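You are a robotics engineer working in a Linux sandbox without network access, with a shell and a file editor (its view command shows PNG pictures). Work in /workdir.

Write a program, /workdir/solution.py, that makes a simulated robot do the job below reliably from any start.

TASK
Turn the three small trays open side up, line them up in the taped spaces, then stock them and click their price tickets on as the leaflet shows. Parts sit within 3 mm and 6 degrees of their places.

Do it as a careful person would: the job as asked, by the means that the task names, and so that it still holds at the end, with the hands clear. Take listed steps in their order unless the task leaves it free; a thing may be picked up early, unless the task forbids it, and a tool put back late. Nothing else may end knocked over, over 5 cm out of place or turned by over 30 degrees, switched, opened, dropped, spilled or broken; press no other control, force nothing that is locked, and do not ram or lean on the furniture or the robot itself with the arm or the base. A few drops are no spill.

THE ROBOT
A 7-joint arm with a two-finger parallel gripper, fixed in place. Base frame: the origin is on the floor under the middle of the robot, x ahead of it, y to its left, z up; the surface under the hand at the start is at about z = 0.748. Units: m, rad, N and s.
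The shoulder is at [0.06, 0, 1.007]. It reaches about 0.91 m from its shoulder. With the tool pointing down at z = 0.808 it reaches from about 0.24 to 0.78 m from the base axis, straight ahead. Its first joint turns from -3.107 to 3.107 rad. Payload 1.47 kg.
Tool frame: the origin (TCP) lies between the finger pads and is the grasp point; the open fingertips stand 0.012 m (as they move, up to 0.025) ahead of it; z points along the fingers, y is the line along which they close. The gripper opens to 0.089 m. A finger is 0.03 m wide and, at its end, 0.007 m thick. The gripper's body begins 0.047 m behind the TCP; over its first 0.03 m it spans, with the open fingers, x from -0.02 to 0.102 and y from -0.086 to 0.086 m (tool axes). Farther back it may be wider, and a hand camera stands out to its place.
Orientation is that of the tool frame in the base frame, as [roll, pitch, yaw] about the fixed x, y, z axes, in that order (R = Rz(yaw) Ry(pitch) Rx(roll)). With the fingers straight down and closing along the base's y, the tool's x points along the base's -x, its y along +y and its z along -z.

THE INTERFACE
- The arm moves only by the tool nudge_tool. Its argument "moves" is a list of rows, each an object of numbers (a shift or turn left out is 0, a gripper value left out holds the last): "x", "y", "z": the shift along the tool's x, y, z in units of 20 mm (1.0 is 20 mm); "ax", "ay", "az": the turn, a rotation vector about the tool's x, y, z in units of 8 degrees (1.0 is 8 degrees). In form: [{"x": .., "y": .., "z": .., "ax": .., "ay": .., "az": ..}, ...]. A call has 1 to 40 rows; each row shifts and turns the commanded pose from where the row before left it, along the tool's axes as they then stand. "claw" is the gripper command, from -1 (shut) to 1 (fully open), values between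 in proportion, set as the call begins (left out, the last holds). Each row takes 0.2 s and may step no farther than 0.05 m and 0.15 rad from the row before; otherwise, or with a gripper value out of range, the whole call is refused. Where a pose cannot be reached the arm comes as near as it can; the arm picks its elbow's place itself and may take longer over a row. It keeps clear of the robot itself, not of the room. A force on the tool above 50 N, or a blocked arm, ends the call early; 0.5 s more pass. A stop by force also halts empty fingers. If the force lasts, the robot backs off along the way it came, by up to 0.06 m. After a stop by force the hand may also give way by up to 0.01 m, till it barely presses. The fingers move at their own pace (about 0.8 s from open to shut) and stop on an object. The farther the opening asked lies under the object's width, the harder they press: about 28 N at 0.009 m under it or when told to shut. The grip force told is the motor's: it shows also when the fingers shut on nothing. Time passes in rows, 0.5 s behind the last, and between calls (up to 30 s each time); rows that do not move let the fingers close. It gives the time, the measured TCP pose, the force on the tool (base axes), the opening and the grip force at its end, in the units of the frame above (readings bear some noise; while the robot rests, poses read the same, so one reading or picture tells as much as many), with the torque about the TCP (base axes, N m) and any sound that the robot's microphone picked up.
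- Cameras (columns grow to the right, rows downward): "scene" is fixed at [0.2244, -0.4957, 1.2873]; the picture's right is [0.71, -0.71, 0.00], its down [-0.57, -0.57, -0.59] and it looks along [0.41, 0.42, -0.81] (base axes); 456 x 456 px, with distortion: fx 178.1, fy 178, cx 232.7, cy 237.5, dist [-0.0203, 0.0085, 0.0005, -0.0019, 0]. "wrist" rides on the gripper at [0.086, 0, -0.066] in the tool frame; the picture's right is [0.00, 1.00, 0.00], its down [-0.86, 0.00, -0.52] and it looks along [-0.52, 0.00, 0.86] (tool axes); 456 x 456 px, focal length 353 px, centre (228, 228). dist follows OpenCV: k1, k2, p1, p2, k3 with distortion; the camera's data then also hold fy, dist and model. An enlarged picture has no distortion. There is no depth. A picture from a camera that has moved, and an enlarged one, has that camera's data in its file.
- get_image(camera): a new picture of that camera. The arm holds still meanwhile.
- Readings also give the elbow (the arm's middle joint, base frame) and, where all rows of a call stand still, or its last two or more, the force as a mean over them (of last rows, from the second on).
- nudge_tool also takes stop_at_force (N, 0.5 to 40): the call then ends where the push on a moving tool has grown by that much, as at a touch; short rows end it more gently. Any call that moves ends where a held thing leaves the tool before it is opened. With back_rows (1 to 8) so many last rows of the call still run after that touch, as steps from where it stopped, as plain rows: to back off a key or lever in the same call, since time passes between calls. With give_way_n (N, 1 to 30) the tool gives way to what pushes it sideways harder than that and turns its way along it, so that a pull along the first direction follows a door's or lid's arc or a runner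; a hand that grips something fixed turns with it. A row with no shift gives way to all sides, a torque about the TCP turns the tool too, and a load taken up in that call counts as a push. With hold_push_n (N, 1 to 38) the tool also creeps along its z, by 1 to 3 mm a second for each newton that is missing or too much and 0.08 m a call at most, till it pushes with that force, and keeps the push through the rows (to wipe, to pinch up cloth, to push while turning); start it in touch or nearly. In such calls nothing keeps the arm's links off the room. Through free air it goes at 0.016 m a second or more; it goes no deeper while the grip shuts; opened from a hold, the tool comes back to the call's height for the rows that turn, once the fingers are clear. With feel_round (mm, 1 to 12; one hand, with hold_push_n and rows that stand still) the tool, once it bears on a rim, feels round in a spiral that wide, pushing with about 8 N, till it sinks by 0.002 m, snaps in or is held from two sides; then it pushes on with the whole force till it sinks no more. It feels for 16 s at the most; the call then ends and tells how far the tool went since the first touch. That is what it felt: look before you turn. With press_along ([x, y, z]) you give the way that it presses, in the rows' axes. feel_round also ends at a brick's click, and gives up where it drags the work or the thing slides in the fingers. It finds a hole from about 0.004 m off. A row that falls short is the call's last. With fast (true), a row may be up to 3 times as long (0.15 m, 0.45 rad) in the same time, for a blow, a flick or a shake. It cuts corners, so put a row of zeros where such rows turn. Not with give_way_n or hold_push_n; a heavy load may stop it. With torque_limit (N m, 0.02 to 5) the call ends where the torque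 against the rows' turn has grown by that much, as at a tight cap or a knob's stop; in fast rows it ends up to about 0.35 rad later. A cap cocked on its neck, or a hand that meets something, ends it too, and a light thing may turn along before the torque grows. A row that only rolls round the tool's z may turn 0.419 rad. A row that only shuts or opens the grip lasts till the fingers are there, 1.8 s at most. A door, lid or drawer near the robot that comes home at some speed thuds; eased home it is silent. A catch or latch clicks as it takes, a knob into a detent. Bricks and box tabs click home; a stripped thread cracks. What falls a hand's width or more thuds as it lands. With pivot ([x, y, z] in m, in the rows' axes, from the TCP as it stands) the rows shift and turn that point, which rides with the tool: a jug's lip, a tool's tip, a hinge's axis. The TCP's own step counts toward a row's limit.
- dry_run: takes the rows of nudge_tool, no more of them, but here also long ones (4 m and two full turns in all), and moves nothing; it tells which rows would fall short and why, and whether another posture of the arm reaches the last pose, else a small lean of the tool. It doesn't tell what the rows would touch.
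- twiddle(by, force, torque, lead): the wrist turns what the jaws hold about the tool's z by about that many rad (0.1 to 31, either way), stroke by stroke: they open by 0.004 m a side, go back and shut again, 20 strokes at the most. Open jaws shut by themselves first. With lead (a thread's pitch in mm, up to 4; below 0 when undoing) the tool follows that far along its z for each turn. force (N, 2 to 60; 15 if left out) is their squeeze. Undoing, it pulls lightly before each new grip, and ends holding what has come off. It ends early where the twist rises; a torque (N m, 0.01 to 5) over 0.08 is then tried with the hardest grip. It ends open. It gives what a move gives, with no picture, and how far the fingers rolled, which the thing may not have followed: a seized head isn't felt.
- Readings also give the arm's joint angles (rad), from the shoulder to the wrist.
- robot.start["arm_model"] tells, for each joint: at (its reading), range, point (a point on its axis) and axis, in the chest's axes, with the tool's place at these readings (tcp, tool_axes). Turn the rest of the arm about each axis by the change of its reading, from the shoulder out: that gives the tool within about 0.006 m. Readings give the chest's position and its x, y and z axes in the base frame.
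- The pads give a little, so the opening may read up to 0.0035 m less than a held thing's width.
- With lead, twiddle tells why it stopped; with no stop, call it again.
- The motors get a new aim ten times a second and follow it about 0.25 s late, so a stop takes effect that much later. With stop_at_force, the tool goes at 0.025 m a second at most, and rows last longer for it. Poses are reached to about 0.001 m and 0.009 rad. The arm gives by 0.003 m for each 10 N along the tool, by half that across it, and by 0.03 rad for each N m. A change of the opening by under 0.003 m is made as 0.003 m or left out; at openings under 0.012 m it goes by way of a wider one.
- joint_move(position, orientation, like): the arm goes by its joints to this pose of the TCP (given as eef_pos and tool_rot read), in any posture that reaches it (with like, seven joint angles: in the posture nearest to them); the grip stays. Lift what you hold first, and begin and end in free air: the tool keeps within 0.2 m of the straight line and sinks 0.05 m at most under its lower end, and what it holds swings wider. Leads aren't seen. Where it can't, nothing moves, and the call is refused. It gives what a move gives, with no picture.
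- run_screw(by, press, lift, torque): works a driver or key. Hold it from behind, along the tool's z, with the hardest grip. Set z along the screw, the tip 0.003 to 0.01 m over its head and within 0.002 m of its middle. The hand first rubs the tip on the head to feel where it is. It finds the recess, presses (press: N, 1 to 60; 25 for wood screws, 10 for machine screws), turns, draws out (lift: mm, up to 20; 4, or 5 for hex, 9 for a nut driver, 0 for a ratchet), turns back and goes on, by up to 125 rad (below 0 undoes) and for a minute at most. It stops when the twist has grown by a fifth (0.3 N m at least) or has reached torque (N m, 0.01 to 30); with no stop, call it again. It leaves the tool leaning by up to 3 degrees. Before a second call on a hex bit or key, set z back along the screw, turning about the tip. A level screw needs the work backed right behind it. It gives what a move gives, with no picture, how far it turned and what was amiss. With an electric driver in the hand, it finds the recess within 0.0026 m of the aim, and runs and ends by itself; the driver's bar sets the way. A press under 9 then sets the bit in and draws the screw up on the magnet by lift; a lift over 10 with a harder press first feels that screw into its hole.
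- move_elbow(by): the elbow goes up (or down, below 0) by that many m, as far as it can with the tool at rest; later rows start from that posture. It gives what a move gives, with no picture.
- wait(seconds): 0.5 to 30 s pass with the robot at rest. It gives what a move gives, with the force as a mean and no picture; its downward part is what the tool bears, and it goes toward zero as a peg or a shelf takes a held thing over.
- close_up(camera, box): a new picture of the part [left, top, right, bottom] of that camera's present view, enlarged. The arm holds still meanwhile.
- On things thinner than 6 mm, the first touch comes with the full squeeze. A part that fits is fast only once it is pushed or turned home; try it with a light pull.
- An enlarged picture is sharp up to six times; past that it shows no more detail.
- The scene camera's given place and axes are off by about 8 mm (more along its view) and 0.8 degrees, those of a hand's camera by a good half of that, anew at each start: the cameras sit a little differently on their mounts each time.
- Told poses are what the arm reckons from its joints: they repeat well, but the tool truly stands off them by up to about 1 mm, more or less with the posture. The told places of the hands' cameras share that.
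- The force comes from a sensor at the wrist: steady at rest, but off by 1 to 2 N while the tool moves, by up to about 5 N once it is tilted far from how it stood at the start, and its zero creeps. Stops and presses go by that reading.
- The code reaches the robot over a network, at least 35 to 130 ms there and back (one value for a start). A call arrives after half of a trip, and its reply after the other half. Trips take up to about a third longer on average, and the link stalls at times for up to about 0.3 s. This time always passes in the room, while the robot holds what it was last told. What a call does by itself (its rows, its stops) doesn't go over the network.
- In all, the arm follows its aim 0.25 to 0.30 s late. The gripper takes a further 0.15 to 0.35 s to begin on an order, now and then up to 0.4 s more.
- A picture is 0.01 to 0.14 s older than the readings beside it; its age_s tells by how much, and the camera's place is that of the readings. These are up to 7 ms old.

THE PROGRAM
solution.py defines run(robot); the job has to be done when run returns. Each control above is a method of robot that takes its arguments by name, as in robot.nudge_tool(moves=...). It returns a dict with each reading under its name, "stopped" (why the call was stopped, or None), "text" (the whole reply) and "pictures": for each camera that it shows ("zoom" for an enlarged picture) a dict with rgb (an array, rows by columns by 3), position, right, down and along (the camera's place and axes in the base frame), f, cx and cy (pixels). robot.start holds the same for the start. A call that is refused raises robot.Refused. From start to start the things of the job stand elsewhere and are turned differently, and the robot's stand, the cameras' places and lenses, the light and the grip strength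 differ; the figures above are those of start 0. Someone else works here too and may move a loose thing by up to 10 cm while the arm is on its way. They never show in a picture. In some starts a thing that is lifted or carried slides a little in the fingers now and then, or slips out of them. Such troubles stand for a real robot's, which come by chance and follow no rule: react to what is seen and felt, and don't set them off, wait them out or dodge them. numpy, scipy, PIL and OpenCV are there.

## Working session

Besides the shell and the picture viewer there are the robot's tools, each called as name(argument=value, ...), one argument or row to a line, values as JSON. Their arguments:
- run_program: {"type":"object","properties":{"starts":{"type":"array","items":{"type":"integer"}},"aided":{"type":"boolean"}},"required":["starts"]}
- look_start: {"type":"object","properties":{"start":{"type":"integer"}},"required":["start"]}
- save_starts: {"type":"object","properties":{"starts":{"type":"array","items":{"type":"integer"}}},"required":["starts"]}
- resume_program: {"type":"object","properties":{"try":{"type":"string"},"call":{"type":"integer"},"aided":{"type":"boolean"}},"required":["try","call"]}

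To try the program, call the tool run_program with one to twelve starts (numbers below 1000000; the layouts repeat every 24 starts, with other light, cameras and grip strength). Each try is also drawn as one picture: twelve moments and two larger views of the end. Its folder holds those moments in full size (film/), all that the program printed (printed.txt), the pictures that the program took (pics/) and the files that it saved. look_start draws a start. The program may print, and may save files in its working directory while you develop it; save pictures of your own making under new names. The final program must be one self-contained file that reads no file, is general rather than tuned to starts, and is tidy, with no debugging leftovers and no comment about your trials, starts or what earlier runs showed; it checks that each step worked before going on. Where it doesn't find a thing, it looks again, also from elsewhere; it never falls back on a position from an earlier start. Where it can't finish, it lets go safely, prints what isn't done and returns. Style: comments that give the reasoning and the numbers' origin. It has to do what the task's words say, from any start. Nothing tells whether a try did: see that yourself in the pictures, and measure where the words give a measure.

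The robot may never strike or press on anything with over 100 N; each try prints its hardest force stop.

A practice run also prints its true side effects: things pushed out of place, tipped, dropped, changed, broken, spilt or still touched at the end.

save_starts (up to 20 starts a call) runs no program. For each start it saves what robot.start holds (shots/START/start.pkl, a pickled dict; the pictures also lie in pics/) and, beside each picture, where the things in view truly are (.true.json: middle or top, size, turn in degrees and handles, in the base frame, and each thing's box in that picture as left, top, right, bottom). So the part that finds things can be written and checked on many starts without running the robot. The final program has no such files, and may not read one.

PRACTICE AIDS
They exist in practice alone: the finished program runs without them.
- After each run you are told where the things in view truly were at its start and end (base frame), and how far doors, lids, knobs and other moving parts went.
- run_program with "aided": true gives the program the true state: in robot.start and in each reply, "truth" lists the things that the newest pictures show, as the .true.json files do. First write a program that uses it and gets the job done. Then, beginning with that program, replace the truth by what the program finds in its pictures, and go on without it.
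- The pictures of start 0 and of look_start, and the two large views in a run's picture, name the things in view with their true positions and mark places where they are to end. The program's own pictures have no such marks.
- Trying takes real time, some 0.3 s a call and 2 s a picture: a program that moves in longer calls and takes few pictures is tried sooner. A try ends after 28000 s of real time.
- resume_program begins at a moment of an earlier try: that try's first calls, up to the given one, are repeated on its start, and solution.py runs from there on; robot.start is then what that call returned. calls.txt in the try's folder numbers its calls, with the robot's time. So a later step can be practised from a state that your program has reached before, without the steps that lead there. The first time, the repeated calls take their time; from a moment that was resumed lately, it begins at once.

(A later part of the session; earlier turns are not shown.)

run_program(
  starts=[0,2,4,5,6,7,10,11,13,16,17,18],
)

```text
start 0: the program ran to its end; ended at 1735 s after 1203 calls; force stops 0; side effects: none; picture: runs/055_start0/film.png
truly, at the start (base frame, m): 
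truly, at the end (base frame, m): small basket tray middle [0.399, -0.104, 0.786], turned -90.0 degrees; small basket tray middle [0.4, -0.343, 0.786], turned -90.0 degrees; scrub pad pack middle [0.399, -0.162, 0.786], turned 180.0 degrees; laundry bar pack middle [0.401, -0.401, 0.782], turned -180.0 degrees; laundry bar pack middle [0.4, -0.285, 0.782], turned -180.0 degrees; laundry bar pack middle [0.399, -0.344, 0.782], turned 0.0 degrees; price ticket middle [0.275, -0.105, 0.781], turned -90.0 degrees; price ticket middle [0.275, -0.343, 0.781], turned -90.0 degrees
Trying to stock the green cartons: injected drop.
Trying to stock the blue cartons: injected drop.
Trying to click the green ticket on: injected drop.
Trying to click the yellow ticket on: injected drop.
All done.

start 2: the program ran to its end; ended at 1775 s after 1258 calls; force stops 0; side effects: none; picture: runs/055_start2/film.png
truly, at the start (base frame, m): 
truly, at the end (base frame, m): small basket tray middle [0.4, 0.232, 0.786], turned -90.0 degrees; small basket tray middle [0.4, -0.004, 0.786], turned -90.0 degrees; small basket tray middle [0.399, -0.241, 0.786], turned -90.0 degrees; dish bar pack middle [0.398, 0.175, 0.779], turned 180.0 degrees; dish bar pack middle [0.401, 0.292, 0.779], turned 0.0 degrees; dish bar pack middle [0.4, 0.234, 0.779], turned 0.0 degrees; scrub pad pack middle [0.605, 0.076, 0.767], turned -90.0 degrees; scrub pad pack middle [0.603, -0.081, 0.767], turned -61.0 degrees; scrub pad pack middle [0.571, 0.237, 0.767], turned -150.0 degrees; laundry bar pack middle [0.399, -0.299, 0.782], turned 0.0 degrees; laundry bar pack middle [0.399, -0.183, 0.782], turned -1.0 degrees; laundry bar pack middle [0.399, -0.242, 0.782], turned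 -1.0 degrees; price ticket middle [0.455, -0.021, 0.783], turned -90.0 degrees; price ticket middle [0.457, -0.534, 0.747], turned -16.0 degrees; price ticket middle [0.713, -0.317, 0.747], turned -75.0 degrees; leaflet middle [0.787, -0.041, 0.873], turned -87.0 degrees
Trying to stock the yellow cartons: injected drop.
Trying to stock the blue cartons: injected drop.
Trying to click the green ticket on: injected drop.
Trying to click the green ticket on: the fingers met something at the yellow carton.
Trying to click the green ticket on: there is no room for the hand.
Trying to click the green ticket on: there is no room for the hand.
Trying to click the green ticket on: there is no room for the hand.
Trying to click the green ticket on: there is no room for the hand.
Trying to click the green ticket on: there is no room for the hand.
Trying to click the green ticket on: there is no room for the hand.
Trying to click the green ticket on: there is no room for the hand.
Trying to click the green ticket on: there is no room for the hand.
Not done: click the green ticket on; click the yellow ticket on; click the blue ticket on; check the green cartons and their tray; check the yellow cartons and their tray; check the blue cartons and their tray.

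start 4: the program ran to its end; ended at 2946 s after 1967 calls; force stops 0; side effects: none; picture: runs/055_start4/film.png
truly, at the start (base frame, m): 
truly, at the end (base frame, m): small basket tray middle [0.4, 0.334, 0.786], turned -90.0 degrees; small basket tray middle [0.398, 0.095, 0.786], turned -90.0 degrees; small basket tray middle [0.401, -0.142, 0.786], turned -90.0 degrees; dish bar pack middle [0.4, 0.275, 0.779], turned 0.0 degrees; dish bar pack middle [0.4, 0.333, 0.779], turned 0.0 degrees; dish bar pack middle [0.4, 0.391, 0.779], turned 0.0 degrees; scrub pad pack middle [0.4, 0.153, 0.786], turned 0.0 degrees; scrub pad pack middle [0.397, 0.096, 0.786], turned 0.0 degrees; scrub pad pack middle [0.398, 0.036, 0.786], turned 180.0 degrees; laundry bar pack middle [0.4, -0.201, 0.782], turned 0.0 degrees; laundry bar pack middle [0.401, -0.085, 0.782], turned -180.0 degrees; laundry bar pack middle [0.402, -0.142, 0.782], turned 1.0 degrees; price ticket middle [0.571, -0.265, 0.764], turned 18.0 degrees; price ticket middle [0.679, -0.196, 0.747], turned 39.0 degrees; price ticket middle [0.476, -0.427, 0.747], turned -15.0 degrees; leaflet middle [0.789, 0.105, 0.873], turned -88.0 degrees
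Trying to stock the yellow cartons: injected drop.
Trying to stock the blue cartons: injected drop.
Trying to click the green ticket on: injected drop.
Trying to click the green ticket on: something stays askew.
Trying to click the green ticket on: something stays askew.
Trying to click the green ticket on: something stays askew.
Trying to click the green ticket on: something stays askew.
Trying to click the green ticket on: something stays askew.
Trying to click the green ticket on: something stays askew.
Trying to click the green ticket on: something stays askew.
Trying to click the green ticket on: something stays askew.
Trying to click the green ticket on: something stays askew.
Not done: click the green ticket on; click the yellow ticket on; click the blue ticket on; check the green cartons and their tray; check the yellow cartons and their tray; check the blue cartons and their tray.

start 5: the program ran to its end; ended at 1867 s after 1347 calls; force stops 0; side effects: none; picture: runs/055_start5/film.png
truly, at the start (base frame, m): 
truly, at the end (base frame, m): small basket tray middle [0.401, 0.083, 0.786], turned -90.0 degrees; small basket tray middle [0.4, -0.156, 0.786], turned -90.0 degrees; small basket tray middle [0.4, -0.393, 0.786], turned -90.0 degrees; dish bar pack middle [0.4, 0.083, 0.779], turned 0.0 degrees; dish bar pack middle [0.401, 0.026, 0.779], turned 0.0 degrees; dish bar pack middle [0.4, 0.141, 0.779], turned 0.0 degrees; scrub pad pack middle [0.4, -0.155, 0.786], turned 0.0 degrees; scrub pad pack middle [0.399, -0.097, 0.786], turned 0.0 degrees; scrub pad pack middle [0.399, -0.213, 0.786], turned 0.0 degrees; laundry bar pack middle [0.4, -0.335, 0.782], turned 180.0 degrees; laundry bar pack middle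 [0.401, -0.451, 0.782], turned 0.0 degrees; laundry bar pack middle [0.4, -0.394, 0.782], turned 0.0 degrees; price ticket middle [0.275, 0.083, 0.781], turned -90.0 degrees; price ticket middle [0.275, -0.393, 0.781], turned -90.0 degrees
Trying to line up the tray for the green cartons: the fingers met something at the tray's wall.
Trying to stock the yellow cartons: the held thing left the tool; the commanded pose is now the measured one.
Trying to click the yellow ticket on: injected drop.
Trying to click the yellow ticket on: injected drop.
Trying to click the blue ticket on: injected drop.
All done.

start 6: the program ran to its end; ended at 2440 s after 1718 calls; force stops 0; side effects: none; picture: runs/055_start6/film.png
truly, at the start (base frame, m): 
truly, at the end (base frame, m): small basket tray middle [0.401, 0.233, 0.786], turned -90.0 degrees; small basket tray middle [0.401, -0.005, 0.786], turned -90.0 degrees; small basket tray middle [0.401, -0.242, 0.786], turned -90.0 degrees; dish bar pack middle [0.402, 0.292, 0.779], turned 0.0 degrees; scrub pad pack middle [0.4, -0.062, 0.786], turned 180.0 degrees; laundry bar pack middle [0.402, -0.184, 0.782], turned 0.0 degrees; laundry bar pack middle [0.401, -0.242, 0.782], turned 0.0 degrees; laundry bar pack middle [0.402, -0.301, 0.782], turned 180.0 degrees; price ticket middle [0.275, -0.005, 0.781], turned -90.0 degrees; price ticket middle [0.275, -0.243, 0.781], turned -90.0 degrees
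Trying to slide the tray for the blue cartons to where it is turned: the fingers found nothing to press on.
Trying to stock the yellow cartons: injected drop.
Trying to stock the yellow cartons: injected drop.
Trying to stock the blue cartons: injected drop.
Trying to stock the blue cartons: the held thing left the tool; the commanded pose is now the measured one.
Trying to stock the blue cartons: stopped in row 4: the held thing left the tool; the commanded pose is now the measured one.
Trying to stock the blue cartons: the held thing left the tool; the commanded pose is now the measured one.
Trying to click the green ticket on: injected drop.
Trying to click the green ticket on: injected drop.
Trying to click the green ticket on: injected drop.
Trying to click the blue ticket on: the blue ticket has slid in the fingers.
Trying to click the blue ticket on: the blue ticket has slid in the fingers.
All done.

start 7: the program ran to its end; ended at 1421 s after 970 calls; force stops 0; side effects: none; picture: runs/055_start7/film.png
truly, at the start (base frame, m): 
truly, at the end (base frame, m): small basket tray middle [0.45, 0.133, 0.786], turned -90.0 degrees; small basket tray middle [0.45, -0.105, 0.786], turned -90.0 degrees; small basket tray middle [0.45, -0.343, 0.786], turned -90.0 degrees; scrub pad pack middle [0.45, -0.104, 0.786], turned 0.0 degrees; scrub pad pack middle [0.45, -0.163, 0.786], turned 0.0 degrees; laundry bar pack middle [0.449, -0.401, 0.782], turned 180.0 degrees; laundry bar pack middle [0.45, -0.285, 0.782], turned -180.0 degrees; laundry bar pack middle [0.45, -0.344, 0.782], turned 0.0 degrees; price ticket middle [0.325, 0.133, 0.781], turned -90.0 degrees; price ticket middle [0.325, -0.105, 0.781], turned -90.0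 degrees; price ticket middle [0.325, -0.343, 0.781], turned -90.0 degrees
Trying to stock the green cartons: stopped in row 5: the held thing left the tool; the commanded pose is now the measured one.
Trying to stock the blue cartons: injected drop.
Trying to click the green ticket on: injected drop.
Trying to click the green ticket on: injected drop.
All done.

start 10: the program ran to its end; ended at 2148 s after 1494 calls; force stops 0; side effects: none; picture: runs/055_start10/film.png
truly, at the start (base frame, m): 
truly, at the end (base frame, m): small basket tray middle [0.399, 0.183, 0.786], turned -90.0 degrees; small basket tray middle [0.4, -0.054, 0.786], turned -90.0 degrees; small basket tray middle [0.401, -0.293, 0.786], turned -90.0 degrees; dish bar pack middle [0.399, 0.241, 0.779], turned -180.0 degrees; scrub pad pack middle [0.4, 0.004, 0.786], turned 0.0 degrees; scrub pad pack middle [0.4, -0.112, 0.786], turned -180.0 degrees; scrub pad pack middle [0.4, -0.054, 0.786], turned -180.0 degrees; laundry bar pack middle [0.401, -0.35, 0.782], turned 0.0 degrees; laundry bar pack middle [0.4, -0.293, 0.782], turned 180.0 degrees; laundry bar pack middle [0.4, -0.234, 0.782], turned -180.0 degrees; price ticket middle [0.275, 0.183, 0.781], turned -90.0 degrees; price ticket middle [0.275, -0.055, 0.781], turned -90.0 degrees; price ticket middle [0.275, -0.293, 0.781], turned -90.0 degrees
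Trying to stock the green cartons: stopped in row 5: the held thing left the tool; the commanded pose is now the measured one.
Trying to stock the yellow cartons: injected drop.
Trying to stock the blue cartons: the blue carton has slipped.
While backing off: stopped in row 1: the held thing left the tool; the commanded pose is now the measured one.
Trying to stock the blue cartons: the held thing left the tool; the commanded pose is now the measured one.
Trying to click the green ticket on: injected drop.
Trying to click the green ticket on: injected drop.
Trying to click the green ticket on: injected drop.
Trying to click the blue ticket on: the held thing left the tool; the commanded pose is now the measured one.
Trying to click the blue ticket on: the blue ticket isn't where it was.
Trying to click the blue ticket on: the blue ticket doesn't find its studs.
All done.

start 11: the program ran to its end; ended at 2877 s after 1974 calls; force stops 0; side effects: none; picture: runs/055_start11/film.png
truly, at the start (base frame, m): 
truly, at the end (base frame, m): small basket tray middle [0.449, 0.234, 0.786], turned -90.0 degrees; small basket tray middle [0.451, -0.004, 0.786], turned -90.0 degrees; small basket tray middle [0.451, -0.243, 0.786], turned -90.0 degrees; dish bar pack middle [0.449, 0.175, 0.779], turned 0.0 degrees; dish bar pack middle [0.45, 0.233, 0.779], turned 0.0 degrees; dish bar pack middle [0.45, 0.291, 0.779], turned 0.0 degrees; scrub pad pack middle [0.45, -0.005, 0.786], turned 0.0 degrees; scrub pad pack middle [0.451, 0.053, 0.786], turned 0.0 degrees; scrub pad pack middle [0.445, -0.063, 0.786], turned -179.0 degrees; laundry bar pack middle [0.452, -0.301, 0.782], turned 0.0 degrees; laundry bar pack middle [0.451,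 -0.185, 0.782], turned -180.0 degrees; laundry bar pack middle [0.451, -0.243, 0.782], turned -180.0 degrees; price ticket middle [0.62, -0.046, 0.764], turned -105.0 degrees; price ticket middle [0.674, -0.519, 0.747], turned 108.0 degrees; price ticket middle [0.625, -0.375, 0.747], turned -165.0 degrees; leaflet middle [0.824, -0.009, 0.873], turned -88.0 degrees
Trying to stock the yellow cartons: injected drop.
Trying to stock the yellow cartons: the fingers missed the yellow carton.
Trying to stock the blue cartons: injected drop.
Trying to click the green ticket on: injected drop.
Trying to click the green ticket on: something stays askew.
Trying to click the green ticket on: something stays askew.
Trying to click the green ticket on: something stays askew.
Trying to click the green ticket on: something stays askew.
Trying to click the green ticket on: something stays askew.
Trying to click the green ticket on: something stays askew.
Trying to click the green ticket on: something stays askew.
Trying to click the green ticket on: something stays askew.
Trying to click the green ticket on: something stays askew.
Not done: click the green ticket on; click the yellow ticket on; click the blue ticket on; check the green cartons and their tray; check the yellow cartons and their tray; check the blue cartons and their tray.

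start 13: the program ran to its end; ended at 1848 s after 1326 calls; force stops 0; side effects: none; picture: runs/055_start13/film.png
truly, at the start (base frame, m): 
truly, at the end (base frame, m): small basket tray middle [0.4, 0.233, 0.786], turned -90.0 degrees; small basket tray middle [0.401, -0.005, 0.786], turned -90.0 degrees; small basket tray middle [0.401, -0.243, 0.786], turned -90.0 degrees; dish bar pack middle [0.4, 0.291, 0.779], turned -180.0 degrees; dish bar pack middle [0.401, 0.233, 0.779], turned 0.0 degrees; dish bar pack middle [0.4, 0.175, 0.779], turned 0.0 degrees; scrub pad pack middle [0.57, 0.195, 0.767], turned 0.0 degrees; scrub pad pack middle [0.57, 0.075, 0.767], turned -180.0 degrees; scrub pad pack middle [0.571, -0.205, 0.767], turned 0.0 degrees; laundry bar pack middle [0.402, -0.243, 0.782], turned -180.0 degrees; laundry bar pack middle [0.4, -0.186, 0.782], turned 0.0 degrees; laundry bar pack middle [0.4, -0.301, 0.782], turned -180.0 degrees; price ticket middle [0.275, 0.233, 0.781], turned -90.0 degrees; price ticket middle [0.346, -0.042, 0.783], turned -90.0 degrees; price ticket middle [0.56, -0.389, 0.747], turned 153.0 degrees; leaflet middle [0.766, -0.005, 0.873], turned -89.0 degrees
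Trying to stock the blue cartons: injected drop.
Trying to stock the blue cartons: injected drop.
Trying to click the yellow ticket on: injected drop.
Trying to click the yellow ticket on: injected drop.
Trying to click the yellow ticket on: there is no room for the hand.
Trying to click the yellow ticket on: there is no room for the hand.
Trying to click the yellow ticket on: there is no room for the hand.
Trying to click the yellow ticket on: there is no room for the hand.
Trying to click the yellow ticket on: there is no room for the hand.
Trying to click the yellow ticket on: there is no room for the hand.
Trying to click the yellow ticket on: there is no room for the hand.
Trying to click the yellow ticket on: there is no room for the hand.
Not done: click the yellow ticket on; click the blue ticket on; check the green cartons and their tray; check the yellow cartons and their tray; check the blue cartons and their tray.

start 16: the program ran to its end; ended at 1655 s after 1179 calls; force stops 0; side effects: none; picture: runs/055_start16/film.png
truly, at the start (base frame, m): 
truly, at the end (base frame, m): small basket tray middle [0.4, 0.433, 0.786], turned -90.0 degrees; small basket tray middle [0.401, 0.196, 0.786], turned -90.0 degrees; small basket tray middle [0.401, -0.043, 0.786], turned -90.0 degrees; dish bar pack middle [0.4, 0.375, 0.779], turned 1.0 degrees; dish bar pack middle [0.399, 0.491, 0.779], turned 0.0 degrees; dish bar pack middle [0.4, 0.433, 0.779], turned 0.0 degrees; scrub pad pack middle [0.4, 0.253, 0.786], turned 0.0 degrees; scrub pad pack middle [0.4, 0.137, 0.786], turned -180.0 degrees; scrub pad pack middle [0.401, 0.195, 0.786], turned 180.0 degrees; laundry bar pack middle [0.401, 0.015, 0.782], turned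 0.0 degrees; laundry bar pack middle [0.4, -0.101, 0.782], turned 0.0 degrees; laundry bar pack middle [0.401, -0.044, 0.782], turned -180.0 degrees; price ticket middle [0.275, 0.433, 0.781], turned -90.0 degrees; price ticket middle [0.275, 0.195, 0.781], turned -90.0 degrees; price ticket middle [0.275, -0.043, 0.781], turned -90.0 degrees
Trying to click the yellow ticket on: injected drop.
Trying to click the yellow ticket on: injected drop.
Trying to click the yellow ticket on: injected drop.
Trying to click the blue ticket on: stopped in row 5: the held thing left the tool; the commanded pose is now the measured one.
All done.

start 17: the program ran to its end; ended at 1912 s after 1374 calls; force stops 0; side effects: none; picture: runs/055_start17/film.png
truly, at the start (base frame, m): 
truly, at the end (base frame, m): small basket tray middle [0.45, 0.182, 0.786], turned -90.0 degrees; small basket tray middle [0.45, -0.056, 0.786], turned -90.0 degrees; small basket tray middle [0.45, -0.293, 0.786], turned -90.0 degrees; dish bar pack middle [0.45, 0.182, 0.779], turned -180.0 degrees; dish bar pack middle [0.449, 0.24, 0.779], turned 0.0 degrees; dish bar pack middle [0.45, 0.124, 0.779], turned 0.0 degrees; scrub pad pack middle [0.449, -0.056, 0.786], turned 0.0 degrees; scrub pad pack middle [0.45, -0.114, 0.786], turned 0.0 degrees; scrub pad pack middle [0.45, 0.002, 0.786], turned 1.0 degrees; laundry bar pack middle [0.451, -0.351, 0.782], turned -180.0 degrees; laundry bar pack middle [0.45, -0.235, 0.782], turned 1.0 degrees; laundry bar pack middle [0.45, -0.293, 0.782], turned 0.0 degrees; price ticket middle [0.325, 0.183, 0.781], turned -90.0 degrees; price ticket middle [0.325, -0.055, 0.781], turned -90.0 degrees; price ticket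 middle [0.325, -0.293, 0.781], turned -90.0 degrees
Trying to stock the green cartons: stopped in row 5: the held thing left the tool; the commanded pose is now the measured one.
Trying to stock the green cartons: injected drop.
Trying to stock the green cartons: injected drop.
Trying to stock the green cartons: stopped in row 4: the held thing left the tool; the commanded pose is now the measured one.
Trying to stock the green cartons: injected drop.
Trying to click the blue ticket on: injected drop.
All done.

start 18: the program ran to its end; ended at 1865 s after 1328 calls; force stops 0; side effects: none; picture: runs/055_start18/film.png
truly, at the start (base frame, m): 
truly, at the end (base frame, m): small basket tray middle [0.499, 0.183, 0.786], turned -90.0 degrees; small basket tray middle [0.5, -0.055, 0.786], turned -90.0 degrees; small basket tray middle [0.499, -0.292, 0.786], turned -90.0 degrees; dish bar pack middle [0.5, 0.182, 0.779], turned 0.0 degrees; dish bar pack middle [0.499, 0.24, 0.779], turned 0.0 degrees; dish bar pack middle [0.499, 0.125, 0.779], turned 0.0 degrees; scrub pad pack middle [0.499, -0.056, 0.786], turned 0.0 degrees; scrub pad pack middle [0.5, 0.003, 0.786], turned 0.0 degrees; scrub pad pack middle [0.5, -0.114, 0.786], turned 0.0 degrees; laundry bar pack middle [0.5, -0.35, 0.782], turned 0.0 degrees; laundry bar pack middle [0.5, -0.235, 0.782], turned 0.0 degrees; laundry bar pack middle [0.5, -0.294, 0.782], turned 0.0 degrees; price ticket middle [0.375, -0.293, 0.781], turned -90.0 degrees
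Trying to stock the yellow cartons: injected drop.
Trying to click the green ticket on: injected drop.
Trying to click the green ticket on: injected drop.
Trying to click the green ticket on: the green ticket doesn't find its studs.
Trying to click the green ticket on: injected drop.
All done.
```

```bash
cd /workdir; awk '/INJECT green ticket/{p=1} p' runs/055_start4/log.txt | cut -c1-260 | head -50; echo; awk '/INJECT green ticket/{p=1} p' runs/055_start11/log.txt | cut -c1-260 | head -40
```

```text
[842 t1235 cpu57] INJECT green ticket [ 137.  -282.6  106.7]
[843 t1236 cpu57] PRINT Trying to click the green ticket on: injected drop.
[845 t1240 cpu57] STEP click the green ticket on
[855 t1251 cpu57] examine green ticket [0.37, 0.3, 0.33] [ 228.6 -354.7  -16. ]
[861 t1258 cpu61] tumbled [('t', 0.9), ('t', 0.89), ('t', 0.85), ('t', 0.81), ('t', 0.81)] [0.99, 0.99, 0.99, 0.99, 0.99]
[861 t1258 cpu61] examined green ticket askew 0.99 [ 226.6 -344.4   32.5] z [-0.  0. -1.] x [ 0.7  0.7 -0. ]
[861 t1258 cpu61] MOVE ticket green askew -> askew cost 0.9 grip 0.01 tilt 20.03 20.03 open 88.7 88.7 rooms 0.09 0.04 from [ 226.6 -344.4   32.5] to [ 170. -360.   34.]
[863 t1264 cpu61] hover 0.89 1.0 0.9 [-0.9  0.3] 0.04
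[866 t1271 cpu61] shut tool [ 629.6 -247.2  770.7] err [ 0.2 -0.1 -0.7] F [-1.4 -1.3  0.9] gap 70.1
[868 t1274 cpu61] lifted tool [ 629.9 -247.7  856.2] err [ 0.4 -0.6 -0.2] F [-1.1 -1.4  0.3] gap 70.1
[874 t1284 cpu61] put tool [ 573.5 -263.8  772.2] err [-0.1  0.2 -1.2] F [-0.8 -1.   0.7] gap 70.1
[885 t1297 cpu61] examine green ticket [1.0] [ 170. -360.   34.]
[885 t1297 cpu61] examined green ticket askew 1.0 [ 169.8 -359.8   32. ] z [-0. -0. -1.] x [ 1.   0.3 -0. ]
[885 t1297 cpu63] MOVE ticket green askew -> askew cost 0.79 grip 0.0 tilt 0.19 0.19 open 44.0 44.0 rooms 0.13 0.02 from [ 169.8 -359.8   32. ] to [ 170.  -359.9   34.1]
[889 t1303 cpu63] hover 1.0 1.0 0.97 [0.1 1.4] 0.06
[892 t1310 cpu63] shut tool [ 563.6 -240.6  798.8] err [ 0.  -0.   0.3] F [-0.6 -0.4  1.1] gap 19.9
[893 t1312 cpu63] put tool [ 563.6 -240.6  800.8] err [-0.2  0.1 -0.2] F [-0.9 -0.7  0.4] gap 19.9
[907 t1330 cpu63] examine green ticket [1.0] [ 170.  -359.9   34.1]
[907 t1330 cpu63] examined green ticket askew 1.0 [ 169.9 -358.7   32.3] z [ 0. -0. -1.] x [1.  0.3 0. ]
[907 t1330 cpu64] MOVE ticket green askew -> askew cost 0.79 grip 0.0 tilt 0.15 0.15 open 44.0 44.0 rooms 0.13 0.02 from [ 169.9 -358.7   32.3] to [ 169.9 -360.    34.1]
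[911 t1336 cpu64] hover 1.0 1.0 0.96 [0.1 1.4] 0.08
[914 t1342 cpu64] shut tool [ 564.  -239.7  798.8] err [ 0.3 -0.2  0.1] F [-0.5 -0.6  0.7] gap 19.9
[915 t1344 cpu64] put tool [ 564.4 -240.8  801.8] err [ 0.7 -0.   0.8] F [-0.8 -0.7  0.6] gap 19.9
[929 t1362 cpu64] examine green ticket [1.0] [ 169.9 -360.    34.1]
[929 t1362 cpu64] examined green ticket askew 1.0 [ 170.4 -358.4   32.4] z [-0. -0. -1.] x [ 1.   0.3 -0. ]
[929 t1362 cpu66] MOVE ticket green askew -> askew cost 0.79 grip 0.0 tilt 0.36 0.36 open 44.0 44.0 rooms 0.13 0.02 from [ 170.4 -358.4   32.4] to [ 170.1 -359.9   34.1]
[933 t1368 cpu66] hover 1.0 1.0 0.95 [0.  1.1] 0.03
[936 t1374 cpu66] shut tool [ 564.8 -239.5  798.8] err [ 0.5 -0.4  0. ] F [-0.6 -0.3  1.2] gap 19.9
[937 t1376 cpu66] put tool [ 564.2 -240.8  800.9] err [ 0.2 -0.1 -0.1] F [-0.6 -0.2  0.8] gap 19.9
[951 t1394 cpu66] examine green ticket [0.99] [ 170.1 -359.9   34.1]
[951 t1394 cpu66] examined green ticket askew 0.99 [ 170.5 -359.2   32.3] z [-0. -0. -1.] x [ 1.   0.3 -0. ]
[951 t1394 cpu67] MOVE ticket green askew -> askew cost 0.79 grip 0.0 tilt 0.34 0.34 open 44.0 44.0 rooms 0.13 0.02 from [ 170.5 -359.2   32.3] to [ 170.1 -359.9   34.1]
[955 t1400 cpu67] hover 1.0 1.0 0.95 [0.  1.3] 0.03
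[958 t1407 cpu67] shut tool [ 565.1 -240.   798.8] err [0.8 0.  0.1] F [-0.4 -0.3  1.1] gap 19.9
[959 t1409 cpu67] put tool [ 564.3 -241.   801.5] err [ 0.4 -0.3  0.5] F [-0.6 -0.4  1. ] gap 19.9
[973 t1427 cpu68] examine green ticket [1.0] [ 170.1 -359.9   34.1]
[973 t1427 cpu68] examined green ticket askew 1.0 [ 171.1 -359.3   32.1] z [-0.  0. -1.] x [ 1.   0.3 -0. ]
[973 t1427 cpu69] MOVE ticket green askew -> askew cost 0.79 grip 0.0 tilt 0.11 0.11 open 44.0 44.0 rooms 0.13 0.02 from [ 171.1 -359.3   32.1] to [ 170.  -360.    34.1]
[977 t1433 cpu69] hover 1.0 1.0 0.97 [-0.1  1.3] 0.18
[980 t1440 cpu69] shut tool [ 566.1 -240.   799.1] err [0.7 0.  0.4] F [-0.5 -0.5  0.7] gap 19.9
[981 t1442 cpu69] put tool [ 565.  -240.6  801.9] err [0.7 0.1 0.8] F [-0.3 -0.4  0.6] gap 19.9
[984 t1446 cpu69] PRINT Trying to click the green ticket on: something stays askew.
[986 t1450 cpu69] STEP click the green ticket on
[997 t1464 cpu70] examine green ticket [1.0] [ 170.  -360.    34.1]
[997 t1464 cpu70] examined green ticket askew 1.0 [ 169.8 -358.7   32.2] z [-0. -0. -1.] x [ 1.   0.3 -0. ]
[997 t1464 cpu71] MOVE ticket green askew -> askew cost 1.01 grip 0.06 tilt 0.37 0.37 open 44.0 44.0 rooms 0.13 0.02 from [ 169.8 -358.7   32.2] to [ 170.1 -399.9   34.1]
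[1001 t1470 cpu71] hover 1.0 1.0 0.96 [-0.1  1.1] 0.14
[1004 t1478 cpu71] shut tool [ 570.9 -263.3  799.3] err [0.2 0.1 0.6] F [-0.7 -0.3  1. ] gap 19.9
[1006 t1481 cpu71] lifted tool [ 571.3 -263.5  884.6] err [ 0.1 -0.2  0.9] F [-0.4 -0.3  0.2] gap 19.9
[1011 t1488 cpu71] put tool [ 571.5 -304.7  801.3] err [ 0.4 -0.   0.3] F [-0.7 -0.6  0.4] gap 19.9

[858 t1218 cpu50] INJECT green ticket [-107.  -457.6  105.4]
[859 t1219 cpu50] PRINT Trying to click the green ticket on: injected drop.
[861 t1223 cpu50] STEP click the green ticket on
[871 t1235 cpu50] examine green ticket [0.4, 0.36, 0.32] [ -94.4 -569.9  -16. ]
[877 t1243 cpu53] tumbled [('t', 0.91), ('t', 0.73), ('t', 0.73), ('t', 0.73), ('t', 0.73)] [0.99]
[877 t1243 cpu53] examined green ticket askew 0.99 [ -87.3 -563.6   32.9] z [-0. -0. -1.] x [ 1.   0.2 -0. ]
[877 t1243 cpu54] MOVE ticket green askew -> askew cost 2.1 grip 0.04 tilt 0.42 0.42 open 44.0 44.0 rooms 0.04 0.07 from [ -87.3 -563.6   32.9] to [ 170.  -199.8   34.1]
[880 t1249 cpu54] hover 1.0 1.0 0.97 [-0.   0.1] -0.0
[883 t1256 cpu54] shut tool [ 363.8 -569.2  798.2] err [ 0.3  0.  -0.4] F [-0.7 -0.4  0.4] gap 20.1
[885 t1259 cpu54] lifted tool [ 363.7 -568.7  882.8] err [-0.4  0.4 -0.8] F [-0.6 -0.5 -0.3] gap 20.1
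[897 t1275 cpu54] put tool [ 620.3 -205.6  801. ] err [-0.2 -0.4  0.6] F [-0.4 -0.4  0. ] gap 20.1
[908 t1288 cpu54] examine green ticket [0.98] [ 170.  -199.8   34.1]
[908 t1288 cpu54] examined green ticket askew 0.98 [ 169.8 -200.7   32.7] z [-0. -0. -1.] x [ 0.3  1.  -0. ]
[908 t1288 cpu56] MOVE ticket green askew -> askew cost 0.79 grip 0.0 tilt 19.6 19.6 open 44.0 44.0 rooms 0.1 0.03 from [ 169.8 -200.7   32.7] to [ 170.2 -160.    34.2]
[911 t1294 cpu56] hover 1.0 1.0 0.97 [-0.1 -0.3] 0.04
[914 t1301 cpu56] shut tool [ 616.5 -204.5  798. ] err [1.  0.1 0.5] F [ 0.1 -0.7 -0.1] gap 20.1
[916 t1304 cpu56] lifted tool [ 616.6 -204.6  882.9] err [ 1.1 -0.2  0.4] F [ 0.  -0.8 -0.4] gap 20.1
[921 t1312 cpu56] put tool [ 615.6 -163.9  799.3] err [-0.2 -0.1 -0.3] F [-0.2 -0.6 -0.1] gap 20.1
[932 t1324 cpu56] examine green ticket [0.98] [ 170.2 -160.    34.2]
[932 t1324 cpu56] examined green ticket askew 0.98 [ 169.1 -160.2   32.6] z [-0. -0. -1.] x [ 0.3  1.  -0. ]
[932 t1324 cpu58] MOVE ticket green askew -> askew cost 0.71 grip 0.0 tilt 0.41 0.41 open 44.0 44.0 rooms 0.11 0.02 from [ 169.1 -160.2   32.6] to [ 170.2 -119.9   34.2]
[935 t1328 cpu58] hover 1.0 1.0 0.98 [ 0.  -0.2] -0.0
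[938 t1335 cpu58] shut tool [ 595.8 -157.9  799. ] err [-0.   0.1  0.5] F [-0.9 -0.1  0.4] gap 20.1
[940 t1338 cpu58] lifted tool [ 595.2 -157.7  883.3] err [-0.8 -0.  -0.2] F [-0.3 -0.2  0. ] gap 20.1
[945 t1345 cpu58] put tool [ 597.  -117.6  801.1] err [0.1 0.1 0.5] F [-0.6 -0.3  0.3] gap 20.1
[956 t1358 cpu58] examine green ticket [0.98] [ 170.2 -119.9   34.2]
[956 t1358 cpu58] examined green ticket askew 0.98 [ 168.9 -119.3   32.3] z [-0. -0. -1.] x [ 0.3  1.  -0. ]
[956 t1358 cpu61] MOVE ticket green askew -> askew cost 0.66 grip 0.0 tilt 0.34 0.34 open 44.0 44.0 rooms 0.11 0.02 from [ 168.9 -119.3   32.3] to [170.1 -79.9  34.2]
[959 t1364 cpu61] hover 1.0 1.0 0.98 [-0.  -0.1] 0.02
[962 t1371 cpu61] shut tool [ 595.1 -116.7  798.6] err [-0.5  0.4  0.4] F [-0.3 -0.1  0.5] gap 20.1
[964 t1374 cpu61] lifted tool [ 595.3 -116.8  883.7] err [-0.4 -0.1  0.5] F [-0.5 -0.2  0. ] gap 20.1
[969 t1382 cpu61] put tool [596.7 -77.4 801. ] err [-0.1  0.4  0.5] F [-0.3 -0.8 -0.1] gap 20.1
[981 t1398 cpu62] examine green ticket [0.98] [170.1 -79.9  34.2]
[981 t1398 cpu62] examined green ticket askew 0.98 [169.6 -79.6  32.5] z [-0. -0. -1.] x [ 0.3  1.  -0. ]
[981 t1398 cpu63] MOVE ticket green askew -> askew cost 0.6 grip 0.0 tilt 0.41 0.41 open 88.7 88.7 rooms 0.1 0.02 from [169.6 -79.6  32.5] to [170.1 -79.9  34.1]
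[983 t1401 cpu63] hover 0.93 1.0 0.81 [-0.6  0.1] 0.26
[986 t1408 cpu63] shut tool [620.4 -85.5 791.7] err [ 0.4 -0.5  0.5] F [-0.6 -0.2  0.3] gap 69.9
[987 t1410 cpu63] put tool [620.2 -85.3 793.5] err [-0.4 -0.   0.2] F [-0.2  0.   0.1] gap 69.9
[997 t1421 cpu64] examine green ticket [0.98] [170.1 -79.9  34.1]
[997 t1421 cpu64] examined green ticket askew 0.98 [169.1 -79.6  32.5] z [-0. -0. -1.] x [ 0.3  1.  -0. ]
```

```bash
cd /workdir && grep -B14 -A3 "has slid in" runs/055_start6/log.txt | cut -c1-250; echo ======; grep -B45 -A3 "find its studs" runs/055_start18/log.txt | cut -c1-200 | grep -v "^--"; echo =====;  grep -B40 -A3 "find its studs" runs/055_start10/log.txt | cut -c1-200
```

```text
[1498 t2170 cpu112] MOVE ticket blue up -> up cost 2.3 grip 0.0 tilt 0.0 0.0 open 28.0 28.0 rooms 1.13 1.16 from [ 170.7 -198.9  -16. ] to [-125. -238.    0.]
[1501 t2174 cpu112] hover 0.99 1.0 0.94 [-0.2 -0.2] 0.17
[1504 t2181 cpu112] shut tool [ 571.8 -203.4  774.9] err [ 0.2 -0.1  0.8] F [1.6 0.2 1.5] gap 4.0
[1506 t2184 cpu112] lifted tool [ 571.3 -203.6  859.2] err [-0.3 -0.3  0.1] F [ 1.   0.3 -0.3] gap 4.0
[1517 t2197 cpu112] press [-0.6 -0.7  7. ] [ 0.6 -0.3  0.2] None
[1518 t2198 cpu112] press [-0.5 -0.6  6.9] [-1.2 -1.3  2.1] None
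[1519 t2198 cpu112] press [-0.4 -0.8  6.9] [-2.7  0.   7.8] None
[1520 t2199 cpu112] press [-0.3 -0.8  6.8] [-3.9  1.  10.7] None
[1521 t2200 cpu112] press [-0.4 -0.9  6.8] [-3.5  1.5 14.6] None
[1524 t2203 cpu112] press [-0.3 -1.1  6.7] [-2.2  1.8  3.2] None
[1525 t2204 cpu112] press [-0.3 -1.3  6.7] [-2.7  3.1  6.6] None
[1526 t2204 cpu112] press [-0.3 -1.3  6.6] [-2.7  3.6 10.8] None
[1527 t2205 cpu112] press [-0.3 -1.3  6.6] [-5.   2.8 13.5] None
[1541 t2223 cpu112] put tool [ 572.2 -203.1  780.2] err [0. 0. 0.] F [1.1 0.5 0.5] gap 4.0
[1544 t2227 cpu112] PRINT Trying to click the blue ticket on: the blue ticket has slid in the fingers.
[1546 t2231 cpu112] STEP click the blue ticket on
[1557 t2245 cpu112] examine blue ticket [1.0, 0.33, 0.25] [ 170.7 -198.9  -16. ]
[1557 t2245 cpu112] examined blue ticket up 1.0 [ 171.3 -198.3  -16. ] z [0. 0. 1.] x [-0.5 -0.9  0. ]
--
[1595 t2290 cpu113] press [ 0.2 -1.4 11.2] [-1.   3.   8.1] None
[1596 t2291 cpu113] press [ 0.2 -1.3 11.1] [-1.6  3.9 10.5] None
[1597 t2292 cpu113] press [ 0.3 -1.1 11. ] [-3.   5.8 16.2] None
[1600 t2296 cpu113] press [ 0.1  0.5 11.5] [ 0.6 -0.8  0.5] None
[1601 t2296 cpu113] press [ 0.1  0.7 11.6] [-0.1 -2.1  3.7] None
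[1602 t2297 cpu113] press [ 0.2  0.6 11.5] [-1.  -1.6  6.1] None
[1603 t2298 cpu113] press [-0.1  0.1 10.8] [-3.  -1.4  9.6] None
[1604 t2299 cpu113] press [-0.3  0.3  7. ] [-2.5 -6.4 -0.8] None
[1605 t2300 cpu113] press [-0.4  0.3  6.8] [-2.7 -3.   5.9] None
[1606 t2300 cpu113] press [-0.4  0.2  6.8] [-2.7  0.5 11.8] None
[1609 t2303 cpu113] press [-1.1 -0.1  7.1] [ 3.3 -1.2  2.3] None
[1610 t2304 cpu113] press [-0.9  0.1  7. ] [ 0.8 -1.4  6.8] None
[1611 t2305 cpu113] press [-0.7  0.1  7. ] [-0.1 -0.4  9.4] None
[1625 t2323 cpu113] put tool [ 572.3 -202.7  780.2] err [0. 0. 0.] F [1.3 0.3 0.3] gap 4.0
[1628 t2327 cpu113] PRINT Trying to click the blue ticket on: the blue ticket has slid in the fingers.
[1630 t2331 cpu113] STEP click the blue ticket on
[1640 t2344 cpu114] examine blue ticket [1.0, 0.33, 0.31] [ 171.2 -198.3  -16. ]
[1640 t2344 cpu114] examined blue ticket up 1.0 [ 172.1 -197.8  -16. ] z [0. 0. 1.] x [-0.5 -0.9  0. ]
======
[794 t1168 cpu62] tumbled [('t', 0.92), ('t', 0.92), ('t', 0.91), ('t', 0.87), ('t', 0.86)] [0.88, 0.87, 0.87, 0.87, 0.87]
[794 t1168 cpu62] examined green ticket askew 0.88 [-31.2 159.5  45.1] z [0. 0. 1.] x [ 0.7 -0.7  0. ]
[794 t1168 cpu63] MOVE ticket green askew -> askew cost 1.67 grip 0.0 tilt 2.52 2.52 open 28.0 28.0 rooms 0.18 0.1 from [-31.2 159.5  45.1] to [170.3 119.  -13.4]
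[798 t1178 cpu63] hover 0.88 0.96 0.84 [-1.6  1.4] 2.89
[801 t1184 cpu63] shut tool [469.1 107.  853.1] err [0.2 0.8 0.1] F [ 0.5 -0.4 -1.1] gap 3.8
[803 t1187 cpu63] lifted tool [468.3 107.7 938.5] err [0.7 0.3 0.5] F [ 0.2 -0.5 -1.3] gap 3.8
[810 t1197 cpu63] put tool [669.4  65.6 795.6] err [ 0.2 -0.1  0.6] F [ 0.6 -1.  -1.2] gap 3.8
[821 t1212 cpu64] examine green ticket [1.0] [170.3 119.  -13.4]
[821 t1212 cpu64] examined green ticket up 1.0 [171.1 123.  -16. ] z [0. 0. 1.] x [-1.   0.2  0. ]
[830 t1221 cpu64] examine green ticket [1.0, 0.37, 0.48] [170.9 123.3 -16. ]
[830 t1221 cpu64] examined green ticket up 1.0 [171.3 123.1 -16. ] z [0. 0. 1.] x [-1.   0.2  0. ]
[830 t1221 cpu64] MOVE ticket green up -> up cost 2.19 grip 0.0 tilt 0.0 0.0 open 28.0 28.0 rooms 1.08 1.11 from [171.3 123.1 -16. ] to [-125.  238.    0.]
[833 t1225 cpu64] hover 1.0 1.0 0.94 [ 0.7 -0.3] -0.09
[836 t1232 cpu64] shut tool [671.   67.5 774.7] err [ 0.2 -0.   0.9] F [ 0.  -1.   1.1] gap 3.8
[838 t1235 cpu64] lifted tool [670.6  67.2 858.8] err [-0.2 -0.3  0. ] F [ 0.5 -0.9 -1.6] gap 3.8
[849 t1248 cpu64] press [0.3 0.6 9. ] [ 0.4 -1.  -0.7] None
[850 t1249 cpu64] press [0.3 0.5 8.8] [-0.3 -0.2  3. ] None
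[851 t1250 cpu64] press [0.3 0.5 8.7] [-0.2 -2.3  5.8] None
[852 t1251 cpu64] press [0.5 0.5 8.7] [-1.1 -1.   7.5] None
[853 t1252 cpu64] press [1.  0.5 8.6] [-2.6 -1.9 12.2] None
[856 t1255 cpu64] press [0.7 0.9 8.6] [ 0.6 -1.6 -0.2] None
[857 t1256 cpu64] press [0.4 0.8 8.5] [ 0.2 -3.7  5.7] None
[858 t1256 cpu64] press [0.5 0.9 8.5] [ 0.9 -2.4  6. ] None
[859 t1257 cpu64] press [0.6 0.9 8.5] [ 0.  -2.8  8.1] None
[860 t1258 cpu64] press [0.7 0.9 8.4] [-1.7 -3.9 12.9] None
[863 t1261 cpu64] press [0.3 0.  8.6] [0.9 0.5 2.8] None
[864 t1262 cpu64] press [0.3 0.  8.5] [1.1 0.  6.5] None
[865 t1263 cpu64] press [0.4 0.  8.4] [-1.1  0.8 10.9] None
[868 t1266 cpu64] press [1.1 0.9 9. ] [ 0.2 -1.3  0.1] None
[869 t1267 cpu64] press [1.2 1.  8.8] [-1.3 -2.2  4.1] None
[870 t1268 cpu64] press [1.2 1.  8.7] [-2.1 -2.6  6.4] None
[871 t1268 cpu64] press [1.1 0.9 8.7] [-1.8 -1.4  8. ] None
[872 t1269 cpu64] press [1.2 0.9 8.6] [-3.6 -2.3 12.6] None
[875 t1272 cpu64] press [-0.2  0.6  8.7] [ 3.1 -1.7  3.2] None
[876 t1273 cpu64] press [-0.   0.6  8.6] [ 0.4 -1.3  8.4] None
[877 t1274 cpu64] press [0.1 0.8 8.5] [-0.1 -3.3 11.5] None
[880 t1277 cpu64] press [0.1 1.2 8.9] [ 1.1 -3.7  0.1] None
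[881 t1278 cpu64] press [0.1 1.3 8.9] [ 1.  -8.   2.3] None
[882 t1278 cpu64] press [0.2 1.3 8.8] [-0.5 -9.2  7.2] None
[883 t1279 cpu64] press [0.3 1.3 8.7] [-1.6 -9.8  9.5] None
[884 t1280 cpu64] press [0.4 1.3 8.6] [-3.7 -9.  14. ] None
[887 t1283 cpu64] press [ 0.7 -0.1  8.7] [-0.1  0.9  4.1] None
[888 t1284 cpu64] press [0.8 0.  8.7] [-1.1  0.1  7. ] None
[889 t1285 cpu64] press [ 1.  -0.1  8.6] [-1.5  1.3 10.9] None
[902 t1302 cpu64] put tool [671.2  67.4 781.4] err [0. 0. 0.] F [ 0.6 -0.9 -0.7] gap 3.8
[905 t1306 cpu64] PRINT Trying to click the green ticket on: the green ticket doesn't find its studs.
[907 t1310 cpu64] STEP click the green ticket on
[916 t1320 cpu65] examine green ticket [0.99, 0.39, 0.48] [171.3 123.1 -16. ]
[916 t1320 cpu65] examined green ticket up 0.99 [171.3 123.1 -16. ] z [0. 0. 1.] x [-1.   0.2  0. ]
=====
[1339 t1968 cpu94] lifted tool [ 570.1 -253.2  859.2] err [-0.3 -0.1 -0.3] F [ 0.3 -0.4 -0.1] gap 4.1
[1351 t1983 cpu94] press [ 0.4 -0.6  6.5] [ 0.6 -0.2  2.1] None
[1352 t1984 cpu94] press [ 0.6 -0.8  6.4] [0.  0.4 5.4] None
[1353 t1984 cpu94] press [ 0.6 -0.9  6.4] [-0.2  2.   9.7] None
[1354 t1985 cpu94] press [ 0.6 -0.9  6.4] [-1.5  1.  11.8] None
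[1357 t1988 cpu94] press [0.5 0.1 6.8] [-0.4 -4.9  1.1] None
[1358 t1989 cpu94] press [ 0.5 -0.1  6.6] [-0.1 -2.7  4.2] None
[1359 t1990 cpu94] press [ 0.6 -0.1  6.5] [-1.5 -0.9  9.6] None
[1360 t1991 cpu94] press [ 0.6 -0.2  6.5] [-0.4 -0.8 11.2] None
[1361 t1992 cpu94] press [ 0.8 -0.2  6.4] [-2.6 -0.9 15.3] None
[1364 t1995 cpu94] press [-0.  -1.6 10.9] [0.2 0.6 1.8] None
[1365 t1996 cpu94] press [-0.  -1.5 10.8] [0.9 2.3 3.3] None
[1366 t1996 cpu94] press [ 0.1 -1.3 10.5] [-0.2  4.5  7.8] None
[1367 t1997 cpu94] press [ 0.1 -0.8  6.6] [1.2 2.8 1.9] None
[1368 t1998 cpu94] press [ 0.1 -0.8  6.5] [0.3 4.3 6.2] None
[1369 t1999 cpu94] press [ 0.1 -0.8  6.5] [-0.5  5.   8.9] None
[1370 t2000 cpu94] press [ 0.2 -0.8  6.4] [-0.9  3.9 12.3] None
[1373 t2003 cpu94] press [ 1.  -0.7  6.7] [-2.8  0.7  2. ] None
[1374 t2004 cpu94] press [ 1.  -0.6  6.7] [-4.3  0.1  3.9] None
[1375 t2005 cpu94] press [ 1.  -0.7  6.6] [-5.7  1.5  8.8] None
[1376 t2006 cpu94] press [ 0.9 -0.7  6.6] [-4.6  1.6 10.5] None
[1377 t2006 cpu94] press [ 0.9 -0.7  6.5] [-5.9  3.1 15.4] None
[1380 t2010 cpu94] press [-0.2 -0.2  6.8] [ 3.1 -0.6  2.9] None
[1381 t2010 cpu94] press [-0.2 -0.3  6.7] [ 2.7 -0.2  5.1] None
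[1382 t2011 cpu94] press [-0.1 -0.4  6.6] [ 1.4  1.4 10.3] None
[1383 t2012 cpu94] press [-0.1 -0.6  6.5] [ 0.8  2.  12.3] None
[1386 t2015 cpu94] press [ 2.   3.3 12.9] [ 0.6 -0.1  1.3] None
[1387 t2016 cpu94] press [ 1.8  3.4 13. ] [ 0.2 -1.7  4.4] None
[1388 t2017 cpu94] press [ 1.8  3.4 13. ] [-0.3 -1.4  6.5] None
[1389 t2018 cpu94] press [ 1.8  3.4 13. ] [-1.  -2.  10.5] None
[1390 t2019 cpu94] press [ 1.8  3.4 12.9] [-1.6 -1.4 12.6] None
[1393 t2022 cpu94] press [-0.9 -1.5 11.2] [1.3 2.6 2.1] None
[1394 t2023 cpu94] press [-0.7 -1.5 11.2] [-0.3  4.1  5.2] None
[1395 t2024 cpu94] press [-0.8 -1.4 11.1] [-0.1  5.4  8.9] None
[1396 t2024 cpu94] press [-0.6 -1.5 10.6] [-0.2  6.2 10.6] None
[1397 t2025 cpu94] press [-0.  -1.1  6.6] [2.5 3.3 2.6] None
[1398 t2026 cpu94] press [ 0.1 -1.1  6.5] [0.1 5.1 8.6] None
[1399 t2027 cpu94] press [ 0.2 -1.1  6.4] [-0.6  6.  11.5] None
[1400 t2028 cpu95] press [ 0.2 -1.1  6.4] [-0.4  6.9 15.4] None
[1414 t2048 cpu95] put tool [ 570.8 -253.2  779.9] err [0. 0. 0.] F [ 0.8 -0.2  0.9] gap 4.1
[1417 t2052 cpu95] PRINT Trying to click the blue ticket on: the blue ticket doesn't find its studs.
[1419 t2056 cpu95] STEP click the blue ticket on
[1429 t2069 cpu95] examine blue ticket [1.0, 0.32, 0.27] [ 170.7 -199.   -16. ]
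[1429 t2069 cpu95] examined blue ticket up 1.0 [ 170.7 -198.7  -16. ] z [0. 0. 1.] x [0.5 0.9 0. ]
```

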